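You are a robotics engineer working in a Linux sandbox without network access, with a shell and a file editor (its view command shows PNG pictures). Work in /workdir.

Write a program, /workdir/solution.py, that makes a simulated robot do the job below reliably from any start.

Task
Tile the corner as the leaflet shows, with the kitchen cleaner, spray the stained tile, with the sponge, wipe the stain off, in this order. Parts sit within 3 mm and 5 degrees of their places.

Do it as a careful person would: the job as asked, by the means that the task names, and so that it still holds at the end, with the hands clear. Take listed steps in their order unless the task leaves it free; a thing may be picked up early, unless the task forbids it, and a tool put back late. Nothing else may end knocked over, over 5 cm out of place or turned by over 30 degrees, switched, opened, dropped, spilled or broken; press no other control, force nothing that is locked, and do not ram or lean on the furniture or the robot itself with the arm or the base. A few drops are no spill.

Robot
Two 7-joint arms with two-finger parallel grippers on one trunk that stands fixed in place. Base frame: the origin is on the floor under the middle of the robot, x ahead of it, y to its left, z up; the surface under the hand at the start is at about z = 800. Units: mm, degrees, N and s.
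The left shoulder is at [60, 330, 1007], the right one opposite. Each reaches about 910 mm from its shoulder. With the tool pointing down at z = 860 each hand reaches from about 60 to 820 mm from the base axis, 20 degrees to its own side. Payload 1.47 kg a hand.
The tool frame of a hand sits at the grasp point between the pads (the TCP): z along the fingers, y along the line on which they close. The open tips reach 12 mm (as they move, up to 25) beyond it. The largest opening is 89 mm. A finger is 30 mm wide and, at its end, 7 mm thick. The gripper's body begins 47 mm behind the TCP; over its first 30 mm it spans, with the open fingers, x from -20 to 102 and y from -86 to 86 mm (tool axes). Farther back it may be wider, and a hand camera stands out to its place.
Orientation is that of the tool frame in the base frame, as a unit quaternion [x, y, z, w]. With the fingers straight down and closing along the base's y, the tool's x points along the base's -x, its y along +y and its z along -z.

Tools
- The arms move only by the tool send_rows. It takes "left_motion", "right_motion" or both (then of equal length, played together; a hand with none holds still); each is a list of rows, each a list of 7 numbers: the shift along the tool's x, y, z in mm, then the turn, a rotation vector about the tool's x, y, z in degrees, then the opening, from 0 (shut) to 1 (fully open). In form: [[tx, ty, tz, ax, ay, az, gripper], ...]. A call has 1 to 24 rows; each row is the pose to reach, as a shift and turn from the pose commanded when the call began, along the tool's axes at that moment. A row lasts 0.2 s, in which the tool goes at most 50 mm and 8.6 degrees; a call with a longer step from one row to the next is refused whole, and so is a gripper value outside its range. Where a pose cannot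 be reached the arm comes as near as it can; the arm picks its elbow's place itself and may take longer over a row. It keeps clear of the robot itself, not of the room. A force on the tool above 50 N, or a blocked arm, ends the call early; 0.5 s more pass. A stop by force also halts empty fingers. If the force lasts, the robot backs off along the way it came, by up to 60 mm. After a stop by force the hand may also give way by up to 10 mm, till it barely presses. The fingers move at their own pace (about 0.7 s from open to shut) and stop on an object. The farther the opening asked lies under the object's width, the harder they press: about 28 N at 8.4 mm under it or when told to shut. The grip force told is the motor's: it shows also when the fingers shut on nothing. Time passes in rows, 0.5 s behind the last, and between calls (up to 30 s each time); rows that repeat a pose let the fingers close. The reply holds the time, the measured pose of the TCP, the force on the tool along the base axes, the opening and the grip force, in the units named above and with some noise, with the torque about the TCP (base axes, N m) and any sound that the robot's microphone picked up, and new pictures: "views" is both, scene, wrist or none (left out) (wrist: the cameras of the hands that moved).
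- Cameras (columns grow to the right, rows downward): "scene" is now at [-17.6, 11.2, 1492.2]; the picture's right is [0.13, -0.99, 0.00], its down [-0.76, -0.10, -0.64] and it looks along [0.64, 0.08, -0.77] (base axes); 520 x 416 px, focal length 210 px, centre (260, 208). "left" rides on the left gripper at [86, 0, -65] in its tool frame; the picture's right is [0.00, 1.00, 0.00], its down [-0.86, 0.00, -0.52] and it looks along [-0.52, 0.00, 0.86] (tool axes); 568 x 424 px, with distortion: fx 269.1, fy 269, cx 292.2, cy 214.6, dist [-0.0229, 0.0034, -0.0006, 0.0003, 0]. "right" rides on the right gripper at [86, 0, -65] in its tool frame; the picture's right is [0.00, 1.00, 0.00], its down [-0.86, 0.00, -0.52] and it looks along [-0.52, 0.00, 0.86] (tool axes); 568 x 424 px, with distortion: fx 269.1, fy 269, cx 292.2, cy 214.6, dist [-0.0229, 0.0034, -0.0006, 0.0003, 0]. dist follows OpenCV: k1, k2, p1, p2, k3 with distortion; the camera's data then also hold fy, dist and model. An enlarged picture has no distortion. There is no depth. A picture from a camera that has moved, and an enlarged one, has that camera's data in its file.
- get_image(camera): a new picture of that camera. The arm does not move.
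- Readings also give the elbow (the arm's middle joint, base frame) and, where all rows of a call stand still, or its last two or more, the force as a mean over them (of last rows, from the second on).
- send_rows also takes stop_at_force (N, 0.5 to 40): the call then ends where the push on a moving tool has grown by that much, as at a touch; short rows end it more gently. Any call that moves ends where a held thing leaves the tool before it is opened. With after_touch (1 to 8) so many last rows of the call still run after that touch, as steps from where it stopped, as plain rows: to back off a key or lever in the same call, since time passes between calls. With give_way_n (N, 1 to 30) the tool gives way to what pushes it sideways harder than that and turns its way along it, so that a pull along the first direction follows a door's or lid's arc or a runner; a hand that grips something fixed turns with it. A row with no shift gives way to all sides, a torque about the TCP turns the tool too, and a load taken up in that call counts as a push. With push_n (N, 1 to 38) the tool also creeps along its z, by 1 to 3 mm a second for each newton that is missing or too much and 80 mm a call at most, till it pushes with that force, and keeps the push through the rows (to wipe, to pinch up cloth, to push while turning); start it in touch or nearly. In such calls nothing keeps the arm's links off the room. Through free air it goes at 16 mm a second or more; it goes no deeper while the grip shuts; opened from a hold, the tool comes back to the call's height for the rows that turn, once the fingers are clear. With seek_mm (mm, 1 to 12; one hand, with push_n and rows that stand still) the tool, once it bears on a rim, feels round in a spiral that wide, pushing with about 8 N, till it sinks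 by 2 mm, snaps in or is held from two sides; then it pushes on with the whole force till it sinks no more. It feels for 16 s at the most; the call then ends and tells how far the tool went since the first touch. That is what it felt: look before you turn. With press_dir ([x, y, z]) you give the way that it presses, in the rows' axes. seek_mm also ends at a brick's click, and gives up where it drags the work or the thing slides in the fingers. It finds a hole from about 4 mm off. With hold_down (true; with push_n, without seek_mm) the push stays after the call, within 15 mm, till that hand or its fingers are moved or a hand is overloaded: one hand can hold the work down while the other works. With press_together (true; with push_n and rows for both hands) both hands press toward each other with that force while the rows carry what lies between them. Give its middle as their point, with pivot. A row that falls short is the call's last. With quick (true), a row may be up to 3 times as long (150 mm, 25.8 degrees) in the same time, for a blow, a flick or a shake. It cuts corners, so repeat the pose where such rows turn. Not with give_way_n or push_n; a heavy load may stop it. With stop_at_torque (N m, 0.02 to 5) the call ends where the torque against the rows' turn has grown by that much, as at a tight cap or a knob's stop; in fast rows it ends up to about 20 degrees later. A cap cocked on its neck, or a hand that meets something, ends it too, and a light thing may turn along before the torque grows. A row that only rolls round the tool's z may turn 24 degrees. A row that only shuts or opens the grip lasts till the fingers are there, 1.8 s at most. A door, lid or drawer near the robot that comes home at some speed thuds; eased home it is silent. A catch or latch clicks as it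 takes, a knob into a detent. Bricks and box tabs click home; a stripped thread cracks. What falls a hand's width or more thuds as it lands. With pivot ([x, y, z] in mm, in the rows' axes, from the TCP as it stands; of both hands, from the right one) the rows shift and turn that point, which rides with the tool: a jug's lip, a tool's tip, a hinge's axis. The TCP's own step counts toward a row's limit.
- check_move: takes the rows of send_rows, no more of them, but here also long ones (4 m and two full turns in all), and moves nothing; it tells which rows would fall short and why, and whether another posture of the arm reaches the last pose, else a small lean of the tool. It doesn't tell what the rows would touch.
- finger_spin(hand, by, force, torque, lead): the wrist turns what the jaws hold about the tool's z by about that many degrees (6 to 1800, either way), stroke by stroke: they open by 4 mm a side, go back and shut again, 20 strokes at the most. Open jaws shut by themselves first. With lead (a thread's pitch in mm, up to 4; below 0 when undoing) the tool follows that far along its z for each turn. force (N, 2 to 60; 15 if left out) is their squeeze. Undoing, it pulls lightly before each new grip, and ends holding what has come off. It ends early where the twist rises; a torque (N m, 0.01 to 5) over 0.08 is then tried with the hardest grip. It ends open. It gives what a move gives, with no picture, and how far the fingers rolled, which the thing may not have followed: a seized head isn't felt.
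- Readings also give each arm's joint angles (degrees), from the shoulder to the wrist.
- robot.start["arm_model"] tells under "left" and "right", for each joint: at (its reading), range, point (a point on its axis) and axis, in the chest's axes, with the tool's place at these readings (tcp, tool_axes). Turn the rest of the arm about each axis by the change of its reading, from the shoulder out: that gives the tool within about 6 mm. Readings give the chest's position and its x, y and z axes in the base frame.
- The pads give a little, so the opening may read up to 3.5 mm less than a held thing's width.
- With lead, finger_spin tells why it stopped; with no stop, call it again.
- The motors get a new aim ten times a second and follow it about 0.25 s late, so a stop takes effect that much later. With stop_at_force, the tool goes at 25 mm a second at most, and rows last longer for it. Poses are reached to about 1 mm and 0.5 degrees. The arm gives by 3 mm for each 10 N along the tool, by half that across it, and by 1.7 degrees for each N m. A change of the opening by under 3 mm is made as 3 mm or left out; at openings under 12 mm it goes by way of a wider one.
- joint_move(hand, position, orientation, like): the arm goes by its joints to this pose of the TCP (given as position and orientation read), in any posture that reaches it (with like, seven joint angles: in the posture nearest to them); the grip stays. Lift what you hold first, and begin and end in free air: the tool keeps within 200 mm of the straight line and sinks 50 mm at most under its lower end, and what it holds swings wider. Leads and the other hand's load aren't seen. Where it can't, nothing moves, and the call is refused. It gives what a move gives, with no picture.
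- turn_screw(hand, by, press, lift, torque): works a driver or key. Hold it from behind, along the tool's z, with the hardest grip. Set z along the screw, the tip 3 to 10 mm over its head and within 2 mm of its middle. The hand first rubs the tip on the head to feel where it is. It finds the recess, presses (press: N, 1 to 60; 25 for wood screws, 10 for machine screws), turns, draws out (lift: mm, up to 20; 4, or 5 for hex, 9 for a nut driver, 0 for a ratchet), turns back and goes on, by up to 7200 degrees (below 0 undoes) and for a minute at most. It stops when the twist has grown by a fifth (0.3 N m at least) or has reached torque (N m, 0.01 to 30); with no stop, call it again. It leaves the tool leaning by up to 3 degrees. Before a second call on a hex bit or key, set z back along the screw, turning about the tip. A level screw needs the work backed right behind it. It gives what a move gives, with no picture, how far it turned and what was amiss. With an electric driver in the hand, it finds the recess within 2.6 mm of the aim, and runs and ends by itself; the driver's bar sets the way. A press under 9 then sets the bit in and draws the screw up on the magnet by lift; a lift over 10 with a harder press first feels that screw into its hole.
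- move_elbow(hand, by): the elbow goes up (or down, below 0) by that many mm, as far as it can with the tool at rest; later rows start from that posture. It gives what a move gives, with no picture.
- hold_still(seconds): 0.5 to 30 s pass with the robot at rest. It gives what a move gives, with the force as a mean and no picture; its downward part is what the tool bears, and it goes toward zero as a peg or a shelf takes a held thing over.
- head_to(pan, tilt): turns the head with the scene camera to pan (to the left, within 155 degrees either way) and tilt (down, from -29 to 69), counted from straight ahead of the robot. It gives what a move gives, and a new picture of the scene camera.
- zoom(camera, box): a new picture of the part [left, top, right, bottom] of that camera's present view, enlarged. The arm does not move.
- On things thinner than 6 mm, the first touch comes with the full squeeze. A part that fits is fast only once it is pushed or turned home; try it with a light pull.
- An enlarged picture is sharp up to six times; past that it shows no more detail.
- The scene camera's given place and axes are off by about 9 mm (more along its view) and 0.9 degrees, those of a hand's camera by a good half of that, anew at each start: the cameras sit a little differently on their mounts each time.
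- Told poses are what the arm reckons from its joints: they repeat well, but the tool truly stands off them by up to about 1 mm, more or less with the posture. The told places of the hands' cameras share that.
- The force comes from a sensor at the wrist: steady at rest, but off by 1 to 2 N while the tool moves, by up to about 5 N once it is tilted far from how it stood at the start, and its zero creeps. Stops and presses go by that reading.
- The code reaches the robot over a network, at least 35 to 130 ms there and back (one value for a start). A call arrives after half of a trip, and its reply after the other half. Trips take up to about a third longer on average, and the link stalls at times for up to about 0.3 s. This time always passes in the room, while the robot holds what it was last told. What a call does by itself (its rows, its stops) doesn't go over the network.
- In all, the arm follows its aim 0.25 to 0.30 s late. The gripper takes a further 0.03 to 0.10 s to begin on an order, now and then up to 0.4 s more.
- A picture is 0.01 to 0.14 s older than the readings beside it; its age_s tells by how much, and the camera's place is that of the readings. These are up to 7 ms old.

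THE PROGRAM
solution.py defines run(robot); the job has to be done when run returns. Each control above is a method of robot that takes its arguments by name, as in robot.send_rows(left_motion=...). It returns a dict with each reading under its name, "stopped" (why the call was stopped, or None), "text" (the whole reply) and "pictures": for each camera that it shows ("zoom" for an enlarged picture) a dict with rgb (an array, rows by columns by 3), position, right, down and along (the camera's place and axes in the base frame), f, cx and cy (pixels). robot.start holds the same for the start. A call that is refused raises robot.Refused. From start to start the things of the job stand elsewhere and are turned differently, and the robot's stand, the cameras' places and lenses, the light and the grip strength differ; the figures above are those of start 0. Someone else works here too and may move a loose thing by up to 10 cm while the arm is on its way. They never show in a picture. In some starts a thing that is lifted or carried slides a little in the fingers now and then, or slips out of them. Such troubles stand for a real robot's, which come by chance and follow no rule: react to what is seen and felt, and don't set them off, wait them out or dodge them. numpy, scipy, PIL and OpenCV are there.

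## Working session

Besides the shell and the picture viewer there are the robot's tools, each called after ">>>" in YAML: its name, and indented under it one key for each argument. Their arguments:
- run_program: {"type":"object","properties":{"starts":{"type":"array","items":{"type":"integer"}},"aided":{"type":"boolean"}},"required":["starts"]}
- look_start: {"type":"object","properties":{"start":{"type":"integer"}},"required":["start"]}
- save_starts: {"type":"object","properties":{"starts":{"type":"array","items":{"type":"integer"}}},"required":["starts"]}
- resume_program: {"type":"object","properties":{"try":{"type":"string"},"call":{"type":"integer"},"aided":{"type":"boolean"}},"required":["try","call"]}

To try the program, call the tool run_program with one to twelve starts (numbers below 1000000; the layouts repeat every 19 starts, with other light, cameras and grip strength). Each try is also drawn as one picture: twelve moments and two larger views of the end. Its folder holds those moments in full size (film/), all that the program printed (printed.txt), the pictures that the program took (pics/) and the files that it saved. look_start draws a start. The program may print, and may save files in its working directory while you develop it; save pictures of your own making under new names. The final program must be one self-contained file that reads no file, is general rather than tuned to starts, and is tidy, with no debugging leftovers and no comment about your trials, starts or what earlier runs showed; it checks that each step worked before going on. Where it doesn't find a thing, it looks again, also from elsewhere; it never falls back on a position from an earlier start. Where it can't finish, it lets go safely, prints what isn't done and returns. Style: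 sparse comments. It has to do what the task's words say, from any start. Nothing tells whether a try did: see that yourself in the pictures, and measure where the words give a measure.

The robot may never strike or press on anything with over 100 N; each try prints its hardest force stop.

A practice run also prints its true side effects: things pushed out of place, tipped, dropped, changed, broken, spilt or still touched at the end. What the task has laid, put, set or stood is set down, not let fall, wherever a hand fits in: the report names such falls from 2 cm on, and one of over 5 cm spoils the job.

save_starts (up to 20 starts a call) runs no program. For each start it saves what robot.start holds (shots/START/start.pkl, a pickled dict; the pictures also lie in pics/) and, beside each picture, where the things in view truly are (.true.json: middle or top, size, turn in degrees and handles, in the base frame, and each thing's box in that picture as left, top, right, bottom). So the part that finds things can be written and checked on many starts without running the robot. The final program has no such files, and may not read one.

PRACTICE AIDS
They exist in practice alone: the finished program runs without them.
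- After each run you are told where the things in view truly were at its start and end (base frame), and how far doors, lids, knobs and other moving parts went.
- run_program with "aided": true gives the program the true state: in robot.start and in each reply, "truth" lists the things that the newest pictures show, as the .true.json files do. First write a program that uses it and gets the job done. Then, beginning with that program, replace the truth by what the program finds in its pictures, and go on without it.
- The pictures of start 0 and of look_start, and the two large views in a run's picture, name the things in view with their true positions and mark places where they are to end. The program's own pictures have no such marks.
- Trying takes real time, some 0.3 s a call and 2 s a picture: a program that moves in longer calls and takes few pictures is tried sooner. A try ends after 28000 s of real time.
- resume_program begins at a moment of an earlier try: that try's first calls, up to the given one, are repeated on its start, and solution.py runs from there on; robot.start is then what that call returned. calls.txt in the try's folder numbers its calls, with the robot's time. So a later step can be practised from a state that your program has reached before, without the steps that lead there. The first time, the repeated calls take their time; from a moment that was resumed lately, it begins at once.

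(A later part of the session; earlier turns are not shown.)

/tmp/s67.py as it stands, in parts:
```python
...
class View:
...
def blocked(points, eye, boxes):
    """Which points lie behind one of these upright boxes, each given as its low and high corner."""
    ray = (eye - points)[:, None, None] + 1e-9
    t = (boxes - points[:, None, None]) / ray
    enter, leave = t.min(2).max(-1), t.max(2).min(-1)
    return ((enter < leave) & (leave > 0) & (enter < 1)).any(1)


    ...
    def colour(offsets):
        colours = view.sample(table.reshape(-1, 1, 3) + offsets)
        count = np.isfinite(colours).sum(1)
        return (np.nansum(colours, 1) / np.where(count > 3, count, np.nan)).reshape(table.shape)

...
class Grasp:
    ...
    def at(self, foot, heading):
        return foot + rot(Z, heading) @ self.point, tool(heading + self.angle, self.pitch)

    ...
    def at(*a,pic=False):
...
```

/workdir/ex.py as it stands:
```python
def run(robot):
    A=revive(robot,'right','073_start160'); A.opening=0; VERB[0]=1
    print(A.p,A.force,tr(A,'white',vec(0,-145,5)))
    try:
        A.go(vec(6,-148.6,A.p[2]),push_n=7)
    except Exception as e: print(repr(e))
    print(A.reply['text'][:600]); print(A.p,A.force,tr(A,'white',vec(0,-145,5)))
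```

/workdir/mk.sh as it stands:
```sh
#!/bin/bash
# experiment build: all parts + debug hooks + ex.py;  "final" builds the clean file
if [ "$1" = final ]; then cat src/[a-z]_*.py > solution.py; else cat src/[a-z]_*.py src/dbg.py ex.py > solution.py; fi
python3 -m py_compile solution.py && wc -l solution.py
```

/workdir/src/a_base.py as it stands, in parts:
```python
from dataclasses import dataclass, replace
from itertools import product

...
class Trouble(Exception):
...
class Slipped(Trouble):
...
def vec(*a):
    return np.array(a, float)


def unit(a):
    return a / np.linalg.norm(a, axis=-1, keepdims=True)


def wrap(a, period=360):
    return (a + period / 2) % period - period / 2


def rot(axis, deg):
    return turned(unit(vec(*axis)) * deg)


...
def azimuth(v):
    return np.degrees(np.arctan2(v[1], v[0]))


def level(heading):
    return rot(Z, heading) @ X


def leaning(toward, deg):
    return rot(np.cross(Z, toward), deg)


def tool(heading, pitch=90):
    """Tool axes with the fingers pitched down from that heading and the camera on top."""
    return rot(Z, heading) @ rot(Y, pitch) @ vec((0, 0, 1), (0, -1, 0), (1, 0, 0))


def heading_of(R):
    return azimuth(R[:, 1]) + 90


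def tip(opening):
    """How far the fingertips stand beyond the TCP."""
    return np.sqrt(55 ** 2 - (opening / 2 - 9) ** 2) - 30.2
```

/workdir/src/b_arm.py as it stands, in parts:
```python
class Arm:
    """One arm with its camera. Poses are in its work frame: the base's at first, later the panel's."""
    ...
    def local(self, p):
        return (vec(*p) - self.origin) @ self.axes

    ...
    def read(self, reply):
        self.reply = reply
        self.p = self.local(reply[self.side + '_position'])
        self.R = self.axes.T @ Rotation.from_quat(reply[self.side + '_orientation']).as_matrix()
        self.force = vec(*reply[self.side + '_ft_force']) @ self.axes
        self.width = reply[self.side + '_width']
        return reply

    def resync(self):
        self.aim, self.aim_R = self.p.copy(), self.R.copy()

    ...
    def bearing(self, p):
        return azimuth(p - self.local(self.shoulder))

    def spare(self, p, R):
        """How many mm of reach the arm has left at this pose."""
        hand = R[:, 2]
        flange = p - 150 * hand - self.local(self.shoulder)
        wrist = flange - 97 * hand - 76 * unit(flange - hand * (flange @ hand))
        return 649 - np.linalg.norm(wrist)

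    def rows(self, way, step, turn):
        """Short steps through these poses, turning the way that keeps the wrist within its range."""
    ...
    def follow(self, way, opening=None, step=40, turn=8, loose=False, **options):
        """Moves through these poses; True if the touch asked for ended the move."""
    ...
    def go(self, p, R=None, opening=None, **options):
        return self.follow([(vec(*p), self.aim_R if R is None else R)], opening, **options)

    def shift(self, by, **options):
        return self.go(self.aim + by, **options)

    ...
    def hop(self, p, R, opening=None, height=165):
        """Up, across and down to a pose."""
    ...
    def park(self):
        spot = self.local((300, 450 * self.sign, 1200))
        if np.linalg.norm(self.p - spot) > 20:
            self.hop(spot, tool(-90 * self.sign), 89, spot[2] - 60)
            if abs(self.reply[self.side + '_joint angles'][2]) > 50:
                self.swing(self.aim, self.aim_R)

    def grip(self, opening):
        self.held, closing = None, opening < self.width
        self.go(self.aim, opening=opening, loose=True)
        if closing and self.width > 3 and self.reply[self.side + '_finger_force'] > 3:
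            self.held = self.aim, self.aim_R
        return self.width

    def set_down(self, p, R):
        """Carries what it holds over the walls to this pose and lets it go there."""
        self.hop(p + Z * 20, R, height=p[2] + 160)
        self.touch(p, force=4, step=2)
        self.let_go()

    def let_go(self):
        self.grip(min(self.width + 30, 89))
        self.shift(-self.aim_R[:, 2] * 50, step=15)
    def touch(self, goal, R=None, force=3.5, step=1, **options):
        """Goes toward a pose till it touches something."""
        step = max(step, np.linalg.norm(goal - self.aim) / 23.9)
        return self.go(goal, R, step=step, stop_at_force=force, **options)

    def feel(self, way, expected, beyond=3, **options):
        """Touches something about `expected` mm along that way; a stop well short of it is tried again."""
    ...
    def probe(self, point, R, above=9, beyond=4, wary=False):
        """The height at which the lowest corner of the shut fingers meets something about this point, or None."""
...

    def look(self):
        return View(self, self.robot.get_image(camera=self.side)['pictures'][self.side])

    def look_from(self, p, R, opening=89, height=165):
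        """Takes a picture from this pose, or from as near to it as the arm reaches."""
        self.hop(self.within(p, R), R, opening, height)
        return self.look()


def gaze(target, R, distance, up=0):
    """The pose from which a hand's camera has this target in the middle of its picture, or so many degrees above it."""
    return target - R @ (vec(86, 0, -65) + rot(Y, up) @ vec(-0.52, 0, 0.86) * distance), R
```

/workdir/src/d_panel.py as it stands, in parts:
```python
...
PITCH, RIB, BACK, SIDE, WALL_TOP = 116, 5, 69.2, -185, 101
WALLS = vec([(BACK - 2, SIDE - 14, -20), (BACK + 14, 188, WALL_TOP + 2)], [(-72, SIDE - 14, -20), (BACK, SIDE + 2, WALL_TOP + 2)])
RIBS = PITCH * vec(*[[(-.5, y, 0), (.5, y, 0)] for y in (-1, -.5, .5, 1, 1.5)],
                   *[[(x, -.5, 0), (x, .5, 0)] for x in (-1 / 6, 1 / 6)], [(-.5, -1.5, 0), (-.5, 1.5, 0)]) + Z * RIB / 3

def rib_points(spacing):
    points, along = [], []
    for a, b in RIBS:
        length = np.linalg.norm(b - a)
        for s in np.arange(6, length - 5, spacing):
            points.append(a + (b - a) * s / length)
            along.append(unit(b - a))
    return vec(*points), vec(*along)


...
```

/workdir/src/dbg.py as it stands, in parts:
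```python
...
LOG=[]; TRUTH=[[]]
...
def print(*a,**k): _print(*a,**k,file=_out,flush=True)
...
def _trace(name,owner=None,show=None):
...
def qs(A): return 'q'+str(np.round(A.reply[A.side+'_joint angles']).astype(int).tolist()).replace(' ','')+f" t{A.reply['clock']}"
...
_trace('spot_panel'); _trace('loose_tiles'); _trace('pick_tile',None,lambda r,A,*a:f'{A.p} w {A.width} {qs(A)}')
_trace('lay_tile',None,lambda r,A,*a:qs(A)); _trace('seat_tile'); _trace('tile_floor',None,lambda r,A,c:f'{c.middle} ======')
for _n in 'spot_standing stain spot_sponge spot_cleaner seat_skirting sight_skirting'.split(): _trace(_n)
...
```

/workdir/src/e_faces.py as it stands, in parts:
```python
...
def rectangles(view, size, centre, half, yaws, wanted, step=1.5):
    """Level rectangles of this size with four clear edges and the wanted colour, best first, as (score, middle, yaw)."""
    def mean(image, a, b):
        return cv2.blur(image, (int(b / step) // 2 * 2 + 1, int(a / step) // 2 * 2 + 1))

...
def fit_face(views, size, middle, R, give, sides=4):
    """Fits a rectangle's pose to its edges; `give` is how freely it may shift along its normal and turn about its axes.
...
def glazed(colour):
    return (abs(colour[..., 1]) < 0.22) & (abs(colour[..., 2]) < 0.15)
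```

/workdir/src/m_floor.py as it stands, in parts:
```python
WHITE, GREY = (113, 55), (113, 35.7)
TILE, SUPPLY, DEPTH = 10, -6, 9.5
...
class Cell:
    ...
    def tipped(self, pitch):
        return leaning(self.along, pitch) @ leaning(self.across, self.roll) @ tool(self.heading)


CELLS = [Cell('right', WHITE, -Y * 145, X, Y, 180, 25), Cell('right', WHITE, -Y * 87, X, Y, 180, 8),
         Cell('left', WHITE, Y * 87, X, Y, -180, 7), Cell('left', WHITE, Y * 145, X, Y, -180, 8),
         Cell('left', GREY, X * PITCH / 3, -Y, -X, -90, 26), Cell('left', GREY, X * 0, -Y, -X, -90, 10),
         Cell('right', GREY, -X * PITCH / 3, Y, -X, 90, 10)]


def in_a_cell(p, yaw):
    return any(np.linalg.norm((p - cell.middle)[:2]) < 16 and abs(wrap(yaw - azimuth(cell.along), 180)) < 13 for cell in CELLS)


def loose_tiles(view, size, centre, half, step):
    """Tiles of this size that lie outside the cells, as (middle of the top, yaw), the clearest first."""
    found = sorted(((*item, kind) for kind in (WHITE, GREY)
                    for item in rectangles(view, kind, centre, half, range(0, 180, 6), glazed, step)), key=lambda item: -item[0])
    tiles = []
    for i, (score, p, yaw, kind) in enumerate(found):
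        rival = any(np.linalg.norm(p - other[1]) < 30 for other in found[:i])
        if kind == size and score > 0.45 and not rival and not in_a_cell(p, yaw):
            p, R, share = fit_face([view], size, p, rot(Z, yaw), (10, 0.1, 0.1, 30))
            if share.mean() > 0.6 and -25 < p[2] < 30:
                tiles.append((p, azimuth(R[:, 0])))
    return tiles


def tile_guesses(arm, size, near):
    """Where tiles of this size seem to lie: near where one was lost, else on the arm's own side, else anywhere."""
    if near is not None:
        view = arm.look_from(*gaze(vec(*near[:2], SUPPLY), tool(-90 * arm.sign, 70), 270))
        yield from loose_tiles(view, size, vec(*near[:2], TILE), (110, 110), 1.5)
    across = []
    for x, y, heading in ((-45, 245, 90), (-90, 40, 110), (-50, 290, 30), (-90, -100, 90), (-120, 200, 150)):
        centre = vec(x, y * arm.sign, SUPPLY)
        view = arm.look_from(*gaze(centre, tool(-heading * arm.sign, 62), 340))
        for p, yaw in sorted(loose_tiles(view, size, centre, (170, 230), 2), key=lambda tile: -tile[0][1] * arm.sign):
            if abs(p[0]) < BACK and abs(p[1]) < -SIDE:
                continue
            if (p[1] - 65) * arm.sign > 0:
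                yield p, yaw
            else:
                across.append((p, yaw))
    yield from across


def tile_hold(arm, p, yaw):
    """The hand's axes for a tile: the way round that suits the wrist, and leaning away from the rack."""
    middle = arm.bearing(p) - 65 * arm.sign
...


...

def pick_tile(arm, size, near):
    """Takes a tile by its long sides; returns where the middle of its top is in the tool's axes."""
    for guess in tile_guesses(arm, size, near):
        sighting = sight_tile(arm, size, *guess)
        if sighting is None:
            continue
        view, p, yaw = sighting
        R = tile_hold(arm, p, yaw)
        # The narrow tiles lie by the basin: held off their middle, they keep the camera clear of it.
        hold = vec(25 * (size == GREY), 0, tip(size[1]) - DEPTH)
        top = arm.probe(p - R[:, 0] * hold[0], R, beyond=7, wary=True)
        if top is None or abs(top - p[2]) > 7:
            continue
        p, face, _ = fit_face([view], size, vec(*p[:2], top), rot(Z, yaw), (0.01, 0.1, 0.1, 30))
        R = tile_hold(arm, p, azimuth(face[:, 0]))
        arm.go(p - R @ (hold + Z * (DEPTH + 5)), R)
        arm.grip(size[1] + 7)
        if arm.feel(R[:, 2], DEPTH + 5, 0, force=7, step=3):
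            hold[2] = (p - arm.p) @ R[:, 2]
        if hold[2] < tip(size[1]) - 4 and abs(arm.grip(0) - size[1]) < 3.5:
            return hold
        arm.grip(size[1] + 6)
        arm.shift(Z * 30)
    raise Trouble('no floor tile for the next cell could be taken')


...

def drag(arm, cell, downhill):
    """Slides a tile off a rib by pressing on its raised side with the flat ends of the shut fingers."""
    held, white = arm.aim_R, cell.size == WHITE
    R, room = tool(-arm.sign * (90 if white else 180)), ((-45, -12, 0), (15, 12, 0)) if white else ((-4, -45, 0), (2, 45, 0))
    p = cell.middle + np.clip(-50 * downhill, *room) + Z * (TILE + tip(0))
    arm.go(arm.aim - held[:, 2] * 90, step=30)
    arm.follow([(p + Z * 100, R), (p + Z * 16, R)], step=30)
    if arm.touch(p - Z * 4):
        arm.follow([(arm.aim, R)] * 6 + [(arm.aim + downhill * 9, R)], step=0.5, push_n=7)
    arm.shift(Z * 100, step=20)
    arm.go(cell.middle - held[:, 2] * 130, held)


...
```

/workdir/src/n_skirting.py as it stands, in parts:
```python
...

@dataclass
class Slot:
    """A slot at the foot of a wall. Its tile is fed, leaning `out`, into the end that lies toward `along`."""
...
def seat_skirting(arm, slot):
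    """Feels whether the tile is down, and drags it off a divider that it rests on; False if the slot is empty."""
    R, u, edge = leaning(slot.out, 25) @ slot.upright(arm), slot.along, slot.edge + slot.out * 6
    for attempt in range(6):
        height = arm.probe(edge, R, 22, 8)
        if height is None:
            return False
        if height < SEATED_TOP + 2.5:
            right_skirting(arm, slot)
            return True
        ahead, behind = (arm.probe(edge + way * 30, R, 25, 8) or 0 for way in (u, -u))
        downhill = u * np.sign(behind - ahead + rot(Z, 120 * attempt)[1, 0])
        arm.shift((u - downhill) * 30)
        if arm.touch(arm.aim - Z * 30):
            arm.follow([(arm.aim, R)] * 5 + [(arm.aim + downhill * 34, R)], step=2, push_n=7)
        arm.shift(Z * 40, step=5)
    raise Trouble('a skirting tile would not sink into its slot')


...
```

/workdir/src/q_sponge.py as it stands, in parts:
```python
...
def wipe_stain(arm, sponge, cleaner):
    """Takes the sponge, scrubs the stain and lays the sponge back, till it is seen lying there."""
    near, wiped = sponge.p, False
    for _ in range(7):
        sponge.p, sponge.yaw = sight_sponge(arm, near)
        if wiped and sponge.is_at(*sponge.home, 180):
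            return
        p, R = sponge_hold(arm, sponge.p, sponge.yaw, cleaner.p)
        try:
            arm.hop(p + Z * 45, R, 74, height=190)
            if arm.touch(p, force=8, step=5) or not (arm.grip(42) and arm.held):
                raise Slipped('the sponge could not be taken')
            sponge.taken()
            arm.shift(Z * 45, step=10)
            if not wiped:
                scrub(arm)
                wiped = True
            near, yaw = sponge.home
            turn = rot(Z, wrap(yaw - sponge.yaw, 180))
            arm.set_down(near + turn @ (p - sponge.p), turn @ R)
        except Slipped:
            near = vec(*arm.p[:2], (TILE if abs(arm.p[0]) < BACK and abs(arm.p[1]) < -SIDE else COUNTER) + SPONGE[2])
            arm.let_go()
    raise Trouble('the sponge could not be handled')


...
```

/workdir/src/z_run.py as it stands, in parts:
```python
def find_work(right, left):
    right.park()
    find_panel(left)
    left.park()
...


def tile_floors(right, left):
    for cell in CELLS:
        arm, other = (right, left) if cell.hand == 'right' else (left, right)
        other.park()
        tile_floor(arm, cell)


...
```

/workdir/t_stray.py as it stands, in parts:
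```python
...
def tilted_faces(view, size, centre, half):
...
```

```bash
cd /workdir; cp -r src src_bak_074; python3 - <<'EOF'
s=open('src/e_faces.py').read()
s+='''def tilted_faces(view, size, centre, half, wanted):
    """Rectangles of this size and colour in any lie that the view shows whole, as (middle, axes), the clearest first."""
    faces = []
    for scale, narrow in product((0.94, 1.03), (1, 0.8, 0.62, 0.45)):
        seeming = size[0] * scale, size[1] * scale * narrow
        for score, p, yaw in rectangles(view, seeming, centre, half, range(0, 180, 6), wanted, 2)[:6]:
            ray, across = view.eye - p, level(yaw + 90)
            facing = np.arctan2(ray @ across, ray[2])
            for roll in np.degrees(facing + vec(1, -1) * np.arccos(narrow * np.cos(facing))) if score > 0.33 else ():
                p, R, share = fit_face([view], size, view.eye - ray / scale, leaning(across, roll) @ rot(Z, yaw), (10, 10, 10, 30))
                if share.min() > 0.5 and share.mean() > 0.85 and abs(p[2] - centre[2]) < 40 and R[2, 2] > 0.3:
                    faces.append((share.mean(), p, R))
    faces.sort(key=lambda face: -face[0])
    return [(p, R) for i, (_, p, R) in enumerate(faces) if all(np.linalg.norm(p - face[1]) > 8 for face in faces[:i])]


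'''
open('src/e_faces.py','w').write(s)

s=open('src/d_panel.py').read()
s=s.replace('''RIBS = PITCH''','''WALLS_AND_RACK = vec([(BACK - 2, SIDE, -40), (BACK + 90, 190, WALL_TOP + 2)], [(-75, -362, -40), (BACK + 90, SIDE + 2, WALL_TOP + 2)])
RIBS = PITCH''')
s=s.replace('''def rib_points(''','''def on_panel(p):
    return abs(p[0]) < BACK and abs(p[1]) < -SIDE


def hand_clear(p, R, opening):
    """Whether the hand, coming along its fingers to this pose, keeps off the walls and the rack."""
    w, z = opening / 2, tip(opening)
    fingers = [(x, s * y, h) for x in (-16, 16) for s in (1, -1) for y, h in ((w + 8, z), (w + 24, z - 45))]
    body = [(x, s * (w + 45 if x < 30 else 45), -45) for x in (-20, 20, 60, 102) for s in (-1, -0.5, 0, 0.5, 1)]
    return not blocked(p + vec(*fingers, *body) @ R.T, p - R[:, 2] * 2000, WALLS_AND_RACK).any()


def rib_points(''')
open('src/d_panel.py','w').write(s)

s=open('src/b_arm.py').read()
s=s.replace('''    def set_down(self, p, R):''','''    def set_down(self, p, R, room=8):''').replace('''        self.touch(p, force=4, step=2)
        self.let_go()

    def let_go(self):
        self.grip(min(self.width + 30, 89))''','''        self.touch(p - Z * 3, force=4, step=2)
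        self.let_go(room)

    def let_go(self, room=30):
        self.grip(min(self.width + room, 89))''')
s=s.replace('''    def look(self):''','''    def drag(self, p, by, R):
        """Presses down on a thing with the shut fingers at about this pose and slides it."""
        self.go(p + Z * 18, R, 0, step=25)
        if self.touch(p - Z * 8, step=2):
            way = [(self.aim, R)] * 4 + [(self.aim + by, R)] * 4
            # A tile that snaps down into its place can stop the arm by the jolt.
            with suppress(Trouble):
                self.follow(way, step=np.linalg.norm(by) / 15.5, push_n=6, press_dir=(R.T @ -Z).tolist())
        self.shift(Z * 40, step=8)

    def look(self):''')
open('src/b_arm.py','w').write(s)
s=open('src/a_base.py').read()
s=s.replace('from dataclasses','from contextlib import suppress\nfrom dataclasses')
open('src/a_base.py','w').write(s)

s=open('src/q_sponge.py').read()
s=s.replace("arm.set_down(near + turn @ (p - sponge.p), turn @ R)","arm.set_down(near + turn @ (p - sponge.p), turn @ R, 30)").replace("abs(arm.p[0]) < BACK and abs(arm.p[1]) < -SIDE","on_panel(arm.p)")
open('src/q_sponge.py','w').write(s)

s=open('src/n_skirting.py').read()
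a=s.index("        arm.shift((u - downhill) * 30)"); b=s.index("    raise Trouble('a skirting tile would not sink")
s=s[:a]+"        arm.drag(arm.aim + (u - downhill) * 30 - Z * 20, downhill * 30, R)\n"+s[b:]
open('src/n_skirting.py','w').write(s)

s=open('src/m_floor.py').read()
s=s.replace('''@dataclass
class Cell:''','''@dataclass(eq=False)
class Cell:''')
s=s.replace('''        return leaning(self.along, pitch) @ leaning(self.across, self.roll) @ tool(self.heading)
''','''        return leaning(self.along, pitch) @ leaning(self.across, self.roll) @ tool(self.heading)

    def misses(self, p, F):
        """From the two ends of a tile with this top and these axes to where they belong."""
        half = F[:, 0] * np.sign(F[:, 0] @ self.along) * 45
        return vec(*[(self.middle + s * (self.along * 45 - half) - p) * (1, 1, 0) for s in (1, -1)])

    def holds(self, p, F, margin):
        return np.linalg.norm(self.misses(p, F), axis=1).max() < margin and p[2] < TILE + 7
''')
a=s.index('def in_a_cell'); b=s.index('def loose_tiles')
s=s[:a]+s[b:]
s=s.replace('"""Tiles of this size that lie outside the cells, as','"""Tiles of this size that lie level beside the panel, as').replace("not in_a_cell(p, yaw)","not on_panel(p)")
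a=s.index('def tile_guesses'); b=s.index("    across = []")
s=s[:a]+'''def tile_guesses(arm, size):
    """Where tiles of this size seem to lie: on the arm's own side, else anywhere."""
'''+s[b:]
s=s.replace('''            if abs(p[0]) < BACK and abs(p[1]) < -SIDE:
                continue
''','')
s=s.replace('''def pick_tile(arm, size, near):
    """Takes a tile by its long sides; returns where the middle of its top is in the tool's axes."""
    for guess in tile_guesses(arm, size, near):''','''def pick_tile(arm, size, guesses):
    """Takes a tile by its long sides; returns where the middle of its top is in the tool's axes, and where it lay."""
    for guess in chain(guesses, tile_guesses(arm, size)):''').replace("            return hold\n","            return hold, (p, yaw)\n").replace("    raise Trouble('no floor tile for the next cell could be taken')\n","    return None, None\n")
a=s.index('def drag(')
s=s[:a]+'''def slide_tile(arm, points, by):
    """Drags a tile by the first of these points on it that the hand gets at."""
    for point, heading in product(points, (90, 180)):
        p, R = point + Z * tip(0), tool(-heading * arm.sign)
        if hand_clear(p, R, 0) and hand_clear(p + by, R, 0):
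            arm.hop(p + Z * 90, R, 0, 125)
            arm.drag(p, by, R)
            arm.shift(Z * 50)
            return


def seat_tile(arm, cell):
    """Feels whether the tile lies flat in its cell, and drags it off a rib that it rests on; False if it does not get there."""
    R, u, v = cell.tipped(5.5), cell.along, cell.across
    top, room = cell.middle + Z * TILE, abs(u) * 45 + abs(v) * (cell.size[1] / 2 - 14)
    for attempt in range(5):
        if attempt or arm.aim[2] > 90:
            arm.hop(top - R[:, 2] * 120, R, 0, 125)
        heights = [arm.probe(top + d, R, 12, 6, wary=True) for d in (0, -u * 42, v * cell.size[1] * 0.33)]
        arm.shift(-R[:, 2] * 90, step=30)
        if None in heights or max(heights) > TILE + 8:
            return False
        middle, end, side = heights
        if max(heights) < TILE + 2.2 and np.ptp(heights) < 0.9:
            return True
        downhill = unit(u * (end - middle) / 0.37 + v * (middle - side) / 0.33 + rot(Z, 90 * attempt) @ (u + v) * 0.5)
        slide_tile(arm, [top + np.clip(-d * downhill, -room, room) for d in (45, 30, 15, 0)], downhill * 10)
    return False


def tile_glaze(colour):
    """Either kind is bluer or much lighter than the panel."""
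    return glazed(colour) & ((colour[..., 1] < -0.02) | (colour[..., 0] > 0.25))


def sight_stray(arm, size, near, empty):
    """The middle and axes of the top of a tile that lies neither in a filled cell nor level on a support, or None."""
    for offset in ((0, 0, 0), (-80, 0, 0), (0, 100, 0), (0, -100, 0)):
        centre = vec(*near[:2], RIB) + offset
        view = arm.look_from(*gaze(centre, tool(-90 * arm.sign, 65), 270))
        faces = [face for face in tilted_faces(view, size, centre, (110, 110), tile_glaze)
                 if not any(cell.holds(*face, 5) for cell in CELLS if cell not in empty)]
        for p, F in sorted(faces, key=lambda face: np.linalg.norm(face[0] - centre)):
            second = arm.look_from(*gaze(p, tool(arm.bearing(p) - 140 * arm.sign, 75), 230))
            p, F, share = fit_face([view, second], size, p, F, (10, 10, 10, 30))
            if share.min() > 0.4 and (on_panel(p) or F[2, 2] < 0.999 or abs(p[2] - SUPPLY) > 3):
                return p, F
            if np.linalg.norm((p - near)[:2]) < 30:
                return None
    return None


def stray_holds(arm, size, p, F, rests):
    """Poses in which the hand can take a stray tile and put it on an empty support, as (taking, putting, support), the best first."""
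    F = F @ rot(Z, 180 * (F[2, 0] < 0))
    roll, holds = np.degrees(np.arctan2(F[2, 1], F[2, 2])), []
    for along, pitch, flip, (rest, yaw) in product((0, 20, -20, 38, -38), (0, 20, -20, 35, -35), (0, 180), rests):
        R = F @ rot(X, -0.2 * roll) @ rot(Y, pitch) @ tool(flip)
        q = p + F @ (along, 0, -TILE / 2) + R[:, 2] * (DEPTH - TILE / 2 - tip(size[1]))
        turn = tile_hold(arm, rest, yaw) @ tool(flip).T @ F.T
        poses = (q, R), (rest + turn @ (q - p), turn @ R)
        twist = abs(wrap(heading_of(R) - arm.bearing(q) + 20 * arm.sign))
        if abs(roll) < 52 and twist < 150 and all(hand_clear(*pose, size[1] + 7) and arm.spare(*pose) > 30 for pose in poses):
            cost = abs(pitch) + abs(along - min(300 * F[2, 0], 25)) + twist / 10 + np.linalg.norm(rest - p) / 20
            holds.append((cost, *poses, (rest, yaw)))
    return [hold[1:] for hold in sorted(holds, key=lambda hold: hold[0])]


def put_back(arm, size, taking, putting):
    q, R = taking
    arm.hop(q - R[:, 2] * 100, R, size[1] + 7)
    arm.go(q - R[:, 2] * 22, step=20)
    arm.feel(R[:, 2], 22, 0, force=6, step=2)
    shallow = arm.p - q
    if abs(arm.grip(0) - size[1]) > 4:
        arm.grip(size[1] + 7)
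        arm.shift(-R[:, 2] * 100, step=20)
        raise Slipped('a stray tile could not be taken')
    arm.follow([(arm.aim - R[:, 2] * 10 + Z * 8, R), (arm.aim - R[:, 2] * 60 + Z * 20, R)], step=10)
    arm.set_down(putting[0] + putting[1] @ R.T @ shallow, putting[1], height=125)


def shove_stray(arm, cell, p, F, attempt):
    """Drags a stray tile toward its cell if it lies on the panel, else downhill or into the open."""
    if on_panel(p):
        misses = cell.misses(p, F)
        end = np.linalg.norm(misses, axis=1).argmax()
        way, by = F[:, 0] * np.sign(F[:, 0] @ cell.along) * (1 - 2 * end), misses[end]
        points = [p + way * d for d in (40, 25, 10, 0, -20) if d < 5 or np.linalg.norm(misses[0] - misses[1]) > 5]
        slide_tile(arm, points, unit(by) * min(np.linalg.norm(by) + 3, 40))
    else:
        away = unit((F[:, 2] + unit(p * (3, 1, 0)) * 0.1) * (1, 1, 0))
        slide_tile(arm, [p + F[:, 0] * d for d in (0, 25, -25, 45, -45)], rot(Z, (0, 70, -70)[attempt % 3]) @ away * 30)


def recover_tile(arm, empty, near, rests):
    """Gets a stray tile into a cell or onto a support; returns the cell that it filled, and the supports to look at."""
    size, failures, seatings = empty[0].size, 0, 0
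    cells = [cell for cell in empty if cell.size == size and cell.hand == arm.side]
    for attempt in range(12):
        stray = sight_stray(arm, size, near, empty)
        if stray is None:
            break
        near, F = stray
        cell = min(cells, key=lambda cell: np.linalg.norm(cell.misses(*stray)))
        holds = stray_holds(arm, size, *stray, rests)
        try:
            if cell.holds(*stray, 3.5) and seatings < 2:
                seatings += 1
                if seat_tile(arm, cell):
                    return cell, []
            elif holds and failures % 3 < 2:
                taking, putting, rest = holds[failures * len(holds) // 8 % len(holds)]
                failures += 1
                put_back(arm, size, taking, putting)
                near = rest[0]
            else:
                failures += bool(holds)
                shove_stray(arm, cell, *stray, attempt)
        except Slipped:
            near = arm.p if np.linalg.norm((arm.p - near)[:2]) > 90 else near
    return None, [rest for rest in rests if np.linalg.norm((rest[0] - near)[:2]) < 30]


def tile_floor(arm, empty, rests):
    """Lays a tile that is meant for the first empty cell; returns the cell in which it ends."""
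    cell, guesses = empty[0], []
    for _ in range(8):
        hold, home = pick_tile(arm, cell.size, guesses)
        if hold is None:
            break
        if cell.size == WHITE:
            rests.append(home)
        try:
            lay_tile(arm, cell, hold)
            if seat_tile(arm, cell):
                return cell
            near = cell.middle
        except Slipped:
            near = arm.p
        filled, guesses = recover_tile(arm, empty, near, rests)
        if filled:
            return filled
    raise Trouble('a floor cell could not be filled')


'''
open('src/m_floor.py','w').write(s)
s=open('src/a_base.py').read().replace("import product","import chain, product"); open('src/a_base.py','w').write(s)
s=open('src/b_arm.py').read().replace("def set_down(self, p, R, room=8):","def set_down(self, p, R, room=8, height=190):").replace("self.hop(p + Z * 20, R, height=p[2] + 160)","self.hop(p + Z * 20, R, height=max(height, p[2] + 100))"); open('src/b_arm.py','w').write(s)
s=open('src/z_run.py').read()
s=s.replace('''    for cell in CELLS:
        arm, other = (right, left) if cell.hand == 'right' else (left, right)
        other.park()
        tile_floor(arm, cell)
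''','''    empty, rests = list(CELLS), []
    while empty:
        arm, other = (right, left) if empty[0].hand == 'right' else (left, right)
        other.park()
        empty.remove(tile_floor(arm, empty, rests))
''')
open('src/z_run.py','w').write(s)
s=open('src/dbg.py').read()
s=s.replace("_trace('tile_floor',None,lambda r,A,c:f'{c.middle} ======')","_trace('tile_floor',None,lambda r,A,*a:f'{r.middle} ======')")
s+='''
def _ss(r,A,size,near,*a):
    T=[t for t in TRUTH[0] if ('white' if size==WHITE else 'grey') in t['name']]
    ref=near if r is None else r[0]
    t=min(T,key=lambda t:np.linalg.norm(A.local(t['centre'])-ref),default=None)
    ts=t and f"TRUE {A.local(t['centre'])} y{t['yaw']} t{t['tilt']}"
    if r is None: return f'None near {near} {ts}'
    F=r[1]; return f"{r[0]-F[:,2]*5} y{azimuth(F[:,0]):.0f} r{np.degrees(np.arctan2(F[2,1],F[2,2])):.0f} p{np.degrees(np.arcsin(F[2,0])):.0f} {ts} #{len(LOG)}"
_trace('sight_stray',None,_ss); _trace('stray_holds',None,lambda r,*a:len(r))
_trace('put_back',None,lambda r,A,*a:qs(A)); _trace('slide_tile',None,lambda r,A,P,by:f'{A.p} by {by}'); _trace('recover_tile',None,lambda r,*a:f'{r[0] and r[0].middle} {len(r[1])}')
'''
open('src/dbg.py','w').write(s)
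EOF
cat > ex_drop.py <<'EOF'
_rng=np.random.default_rng(); DROPS=[0]; PER=2
_lay=lay_tile
def lay_tile(arm,cell,hold):
    if DROPS[0]>=PER: DROPS[0]=0; return _lay(arm,cell,hold)
    DROPS[0]+=1
    send=arm.robot.send_rows; left=[int(_rng.integers(3,30))]; n=[0]
    class Rb:
        def __getattr__(s,k): return getattr(robot0,k)
        def send_rows(s,**k):
            key=arm.side+'_motion'; rows=k[key]; n[0]+=1
            if left[0]>len(rows) and n[0]<3: left[0]-=len(rows); return send(**k)
            i=min(left[0],len(rows))-1
            k[key]=rows[:i]+[r[:6]+[(cell.size[1]+8)/89] for r in rows[i:i+2]]
            arm.read(send(**k)); arm.resync(); arm.held=None; arm.opening=cell.size[1]+8
            print('   DROP',arm.p,f'{heading_of(arm.R):.0f}',cell.middle); raise Slipped('test')
    robot0=arm.robot; arm.robot=Rb()
    try: _lay(arm,cell,hold)
    finally: arm.robot=robot0
def run(robot):
  try:
    right,left=Arm(robot,'right'),Arm(robot,'left'); find_work(right,left); tile_floors(right,left)
  except Exception as e:
    import traceback; print(traceback.format_exc())
  finally: _pk.dump(LOG,open('log.pkl','wb'))
EOF
cat > sd.sh <<'EOF'
#!/bin/bash
for r in "$@"; do echo == $r; grep "DROP\|sight_stray\|put_back\|slide_tile\|seat_tile F\|RAISED\|=====\|Error\|pick_tile None\|stray_holds 0" $r/dbg.txt | grep -v "Slipped('test\|sight_stray None.*t0$" | sed 's/  */ /g;s/ *feel [A-Za-z]* / f/g;s/sight_stray/S/;s/q \?\[.*//' | cut -c1-135; done
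EOF
chmod +x sd.sh; cp ex_drop.py ex.py; ./mk.sh
```

```text
1568 solution.py
```

>>> run_program:
  starts: [0,2,8,13]
  aided: true

```text
start 0: the program ran to its end; ended at 251 s after 145 calls; force stops 0; side effects: none; picture: runs/075_start0/film.png
truly, at the start (base frame, mm): white floor tile middle [285.0, 435.0, 824.0], turned 0.0 degrees; white floor tile middle [258.0, 305.0, 824.0], turned -90.0 degrees; white floor tile middle [258.0, 11.0, 824.0], turned -90.0 degrees; white floor tile middle [258.0, -136.0, 824.0], turned -90.0 degrees; grey floor tile middle [432.0, 415.0, 824.0], turned 0.0 degrees; grey floor tile middle [432.0, 485.0, 824.0], turned 0.0 degrees; grey floor tile middle [258.0, 158.0, 824.0], turned -90.0 degrees; skirting tile middle [479.0, -136.0, 863.0], turned -90.0 degrees; stained tile middle [335.0, -136.0, 863.0], turned -90.0 degrees; skirting tile middle [383.0, -136.0, 863.0], turned -90.0 degrees; skirting tile middle [431.0, -136.0, 863.0], turned -90.0 degrees; kitchen cleaner middle [779.0, -246.0, 935.0], turned -78.0 degrees; sponge middle [586.0, -158.0, 816.0]; corner panel middle [406.0, 160.0, 873.0], turned -90.0 degrees; tiling board middle [355.0, 140.0, 816.0], turned -90.0 degrees; spray head middle [721.0, 122.0, 945.0], turned -97.0 degrees
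truly, at the end (base frame, mm): white floor tile middle [285.0, 435.0, 824.0], turned 0.0 degrees; white floor tile middle [258.0, 305.0, 824.0], turned -90.0 degrees; white floor tile middle [259.0, 10.0, 824.0], turned -89.0 degrees; white floor tile middle [301.0, 42.0, 831.0], turned -90.0 degrees; grey floor tile middle [432.0, 415.0, 824.0], turned 0.0 degrees; grey floor tile middle [432.0, 485.0, 824.0], turned 0.0 degrees; grey floor tile middle [258.0, 158.0, 824.0], turned -90.0 degrees; skirting tile middle [479.0, -136.0, 863.0], turned -90.0 degrees; stained tile middle [335.0, -136.0, 863.0], turned -90.0 degrees; skirting tile middle [383.0, -136.0, 863.0], turned -90.0 degrees; skirting tile middle [431.0, -136.0, 863.0], turned -90.0 degrees; kitchen cleaner middle [779.0, -246.0, 935.0], turned -78.0 degrees; sponge middle [586.0, -158.0, 816.0]; corner panel middle [406.0, 160.0, 873.0], turned -90.0 degrees; tiling board middle [355.0, 140.0, 816.0], turned -90.0 degrees; spray head middle [721.0, 122.0, 945.0], turned -97.0 degrees
truly, parts that move: left double base unit door turns from 0 (shut) to 108 (open) degrees: 0 at the start, 0 to 0 on the way, 0 at the end

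start 2: the program ran to its end; ended at 1147 s after 588 calls; force stops 0; side effects: none; picture: runs/075_start2/film.png
truly, at the start (base frame, mm): white floor tile middle [385.0, 335.0, 824.0], turned 0.0 degrees; white floor tile middle [358.0, 205.0, 824.0], turned -90.0 degrees; white floor tile middle [358.0, -89.0, 824.0], turned -90.0 degrees; white floor tile middle [358.0, -236.0, 824.0], turned -90.0 degrees; grey floor tile middle [532.0, 315.0, 824.0], turned 0.0 degrees; grey floor tile middle [532.0, 385.0, 824.0], turned 0.0 degrees; grey floor tile middle [358.0, 58.0, 824.0], turned -90.0 degrees; skirting tile middle [579.0, -236.0, 863.0], turned -90.0 degrees; stained tile middle [435.0, -236.0, 863.0], turned -90.0 degrees; skirting tile middle [483.0, -236.0, 863.0], turned -90.0 degrees; skirting tile middle [531.0, -236.0, 863.0], turned -90.0 degrees; kitchen cleaner middle [886.0, -303.0, 935.0], turned 90.0 degrees; sponge middle [757.0, -279.0, 816.0]; corner panel middle [506.0, 60.0, 873.0], turned -90.0 degrees; tiling board middle [455.0, 40.0, 816.0], turned -90.0 degrees
truly, at the end (base frame, mm): white floor tile middle [500.0, 153.0, 840.0], turned -180.0 degrees; white floor tile middle [390.0, 216.0, 824.0], turned -101.0 degrees; white floor tile middle [501.0, -78.0, 840.0], turned 0.0 degrees; white floor tile middle [501.0, -20.0, 840.0], turned 0.0 degrees; grey floor tile middle [532.0, 315.0, 824.0], turned 0.0 degrees; grey floor tile middle [532.0, 385.0, 824.0], turned 0.0 degrees; grey floor tile middle [358.0, 58.0, 824.0], turned -90.0 degrees; skirting tile middle [579.0, -236.0, 863.0], turned -90.0 degrees; stained tile middle [435.0, -236.0, 863.0], turned -90.0 degrees; skirting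 tile middle [483.0, -236.0, 863.0], turned -90.0 degrees; skirting tile middle [531.0, -236.0, 863.0], turned -90.0 degrees; kitchen cleaner middle [886.0, -303.0, 935.0], turned 90.0 degrees; sponge middle [757.0, -279.0, 816.0]; tiling board middle [455.0, 40.0, 816.0], turned -90.0 degrees; corner panel middle [506.0, 61.0, 873.0], turned -90.0 degrees; tiling leaflet middle [516.0, -576.0, 933.0], turned -111.0 degrees
truly, parts that move: blue trigger turns from 0 (shut) to 30 (open) degrees: -0 at the start, -0 to -0 on the way, -0 at the end; left double base unit door turns from 0 (shut) to 108 (open) degrees: 0 at the start, 0 to 0 on the way, 0 at the end; top drawer slides from 0 (shut) to 475 (open) mm: 0 at the start, 0 to 0 on the way, 0 at the end

start 8: the program ran to its end; ended at 823 s after 420 calls; force stops 0; side effects: none; picture: runs/075_start8/film.png
truly, at the start (base frame, mm): white floor tile middle [335.0, 285.0, 824.0], turned 0.0 degrees; white floor tile middle [308.0, 155.0, 824.0], turned -90.0 degrees; white floor tile middle [308.0, -139.0, 824.0], turned -90.0 degrees; white floor tile middle [308.0, -286.0, 824.0], turned -90.0 degrees; grey floor tile middle [482.0, 265.0, 824.0], turned 0.0 degrees; grey floor tile middle [482.0, 335.0, 824.0], turned 0.0 degrees; grey floor tile middle [308.0, 8.0, 824.0], turned -90.0 degrees; skirting tile middle [529.0, -286.0, 863.0], turned -90.0 degrees; stained tile middle [385.0, -286.0, 863.0], turned -90.0 degrees; skirting tile middle [433.0, -286.0, 863.0], turned -90.0 degrees; skirting tile middle [481.0, -286.0, 863.0], turned -90.0 degrees; kitchen cleaner middle [838.0, -420.0, 935.0], turned -74.0 degrees; sponge middle [725.0, -333.0, 816.0];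 corner panel middle [456.0, 10.0, 873.0], turned -90.0 degrees; tiling board middle [405.0, -10.0, 816.0], turned -90.0 degrees; blue trigger middle [778.0, 24.0, 1032.0], turned to -0.0 degrees (shut 0.0, open 30.0)
truly, at the end (base frame, mm): white floor tile middle [450.0, 103.0, 840.0], turned 180.0 degrees; white floor tile middle [451.0, -71.0, 840.0], turned 0.0 degrees; white floor tile middle [450.0, -129.0, 840.0], turned 0.0 degrees; white floor tile middle [243.0, -152.0, 812.0], turned -90.0 degrees; grey floor tile middle [482.0, 265.0, 824.0], turned 0.0 degrees; grey floor tile middle [482.0, 335.0, 824.0], turned 0.0 degrees; grey floor tile middle [308.0, 8.0, 824.0], turned -90.0 degrees; skirting tile middle [529.0, -286.0, 863.0], turned -90.0 degrees; stained tile middle [385.0, -286.0, 863.0], turned -90.0 degrees; skirting tile middle [433.0, -286.0, 863.0], turned -90.0 degrees; skirting tile middle [481.0, -286.0, 863.0], turned -90.0 degrees; kitchen cleaner middle [838.0, -420.0, 935.0], turned -74.0 degrees; sponge middle [725.0, -333.0, 816.0]; corner panel middle [456.0, 10.0, 873.0], turned -90.0 degrees; tiling board middle [405.0, -10.0, 816.0], turned -90.0 degrees; tiling leaflet middle [469.0, -625.0, 933.0], turned -110.0 degrees
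truly, parts that move: blue trigger turns from 0 (shut) to 30 (open) degrees: -0 at the start, -0 to -0 on the way, -0 at the end; left double base unit door turns from 0 (shut) to 108 (open) degrees: 0 at the start, 0 to 0 on the way, 0 at the end; top drawer slides from 0 (shut) to 475 (open) mm: 0 at the start, 0 to 0 on the way, 0 at the end

start 13: the program ran to its end; ended at 1734 s after 904 calls; force stops 0; side effects: none; picture: runs/075_start13/film.png
truly, at the start (base frame, mm): white floor tile middle [285.0, 235.0, 824.0], turned 0.0 degrees; white floor tile middle [258.0, 105.0, 824.0], turned -90.0 degrees; white floor tile middle [258.0, -189.0, 824.0], turned -90.0 degrees; white floor tile middle [258.0, -336.0, 824.0], turned -90.0 degrees; grey floor tile middle [432.0, 215.0, 824.0], turned 0.0 degrees; grey floor tile middle [432.0, 285.0, 824.0], turned 0.0 degrees; grey floor tile middle [258.0, -42.0, 824.0], turned -90.0 degrees; skirting tile middle [479.0, -336.0, 863.0], turned -90.0 degrees; stained tile middle [335.0, -336.0, 863.0], turned -90.0 degrees; skirting tile middle [383.0, -336.0, 863.0], turned -90.0 degrees; skirting tile middle [431.0, -336.0, 863.0], turned -90.0 degrees; kitchen cleaner middle [768.0, -386.0, 935.0], turned -78.0 degrees; sponge middle [623.0, -355.0, 816.0]; corner panel middle [406.0, -40.0, 873.0], turned -90.0 degrees; tiling board middle [355.0, -60.0, 816.0], turned -90.0 degrees; tiling leaflet middle [420.0, -675.0, 933.0], turned -110.0 degrees
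truly, at the end (base frame, mm): white floor tile middle [401.0, 53.0, 840.0], turned 180.0 degrees; white floor tile middle [402.0, 110.0, 840.0], turned -180.0 degrees; white floor tile middle [402.0, -179.0, 840.0], turned 0.0 degrees; white floor tile middle [401.0, -121.0, 840.0], turned 0.0 degrees; grey floor tile middle [396.0, 183.0, 816.0], turned 1.0 degrees; grey floor tile middle [440.0, -34.0, 840.0], turned -90.0 degrees; grey floor tile middle [401.0, -34.0, 840.0], turned -90.0 degrees; skirting tile middle [479.0, -336.0, 863.0], turned -90.0 degrees; stained tile middle [335.0, -336.0, 863.0], turned -90.0 degrees; skirting tile middle [383.0, -336.0, 863.0], turned -90.0 degrees; skirting tile middle [431.0, -336.0, 863.0], turned -90.0 degrees; kitchen cleaner middle [768.0, -386.0, 935.0], turned -78.0 degrees; sponge middle [623.0, -355.0, 816.0]; tiling board middle [355.0, -60.0, 816.0], turned -90.0 degrees; corner panel middle [407.0, -40.0, 873.0], turned -90.0 degrees; tiling leaflet middle [420.0, -675.0, 933.0], turned -110.0 degrees
truly, parts that move: blue nozzle turns from 0 (shut) to 90 (open) degrees: 0 at the start, 0 to 0 on the way, 0 at the end; blue trigger turns from 0 (shut) to 30 (open) degrees: -0 at the start, -0 to -0 on the way, -0 at the end; kitchen cleaner trigger turns from 0 (shut) to 20 (open) degrees: -0 at the start, -0 to -0 on the way, -0 at the end
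```

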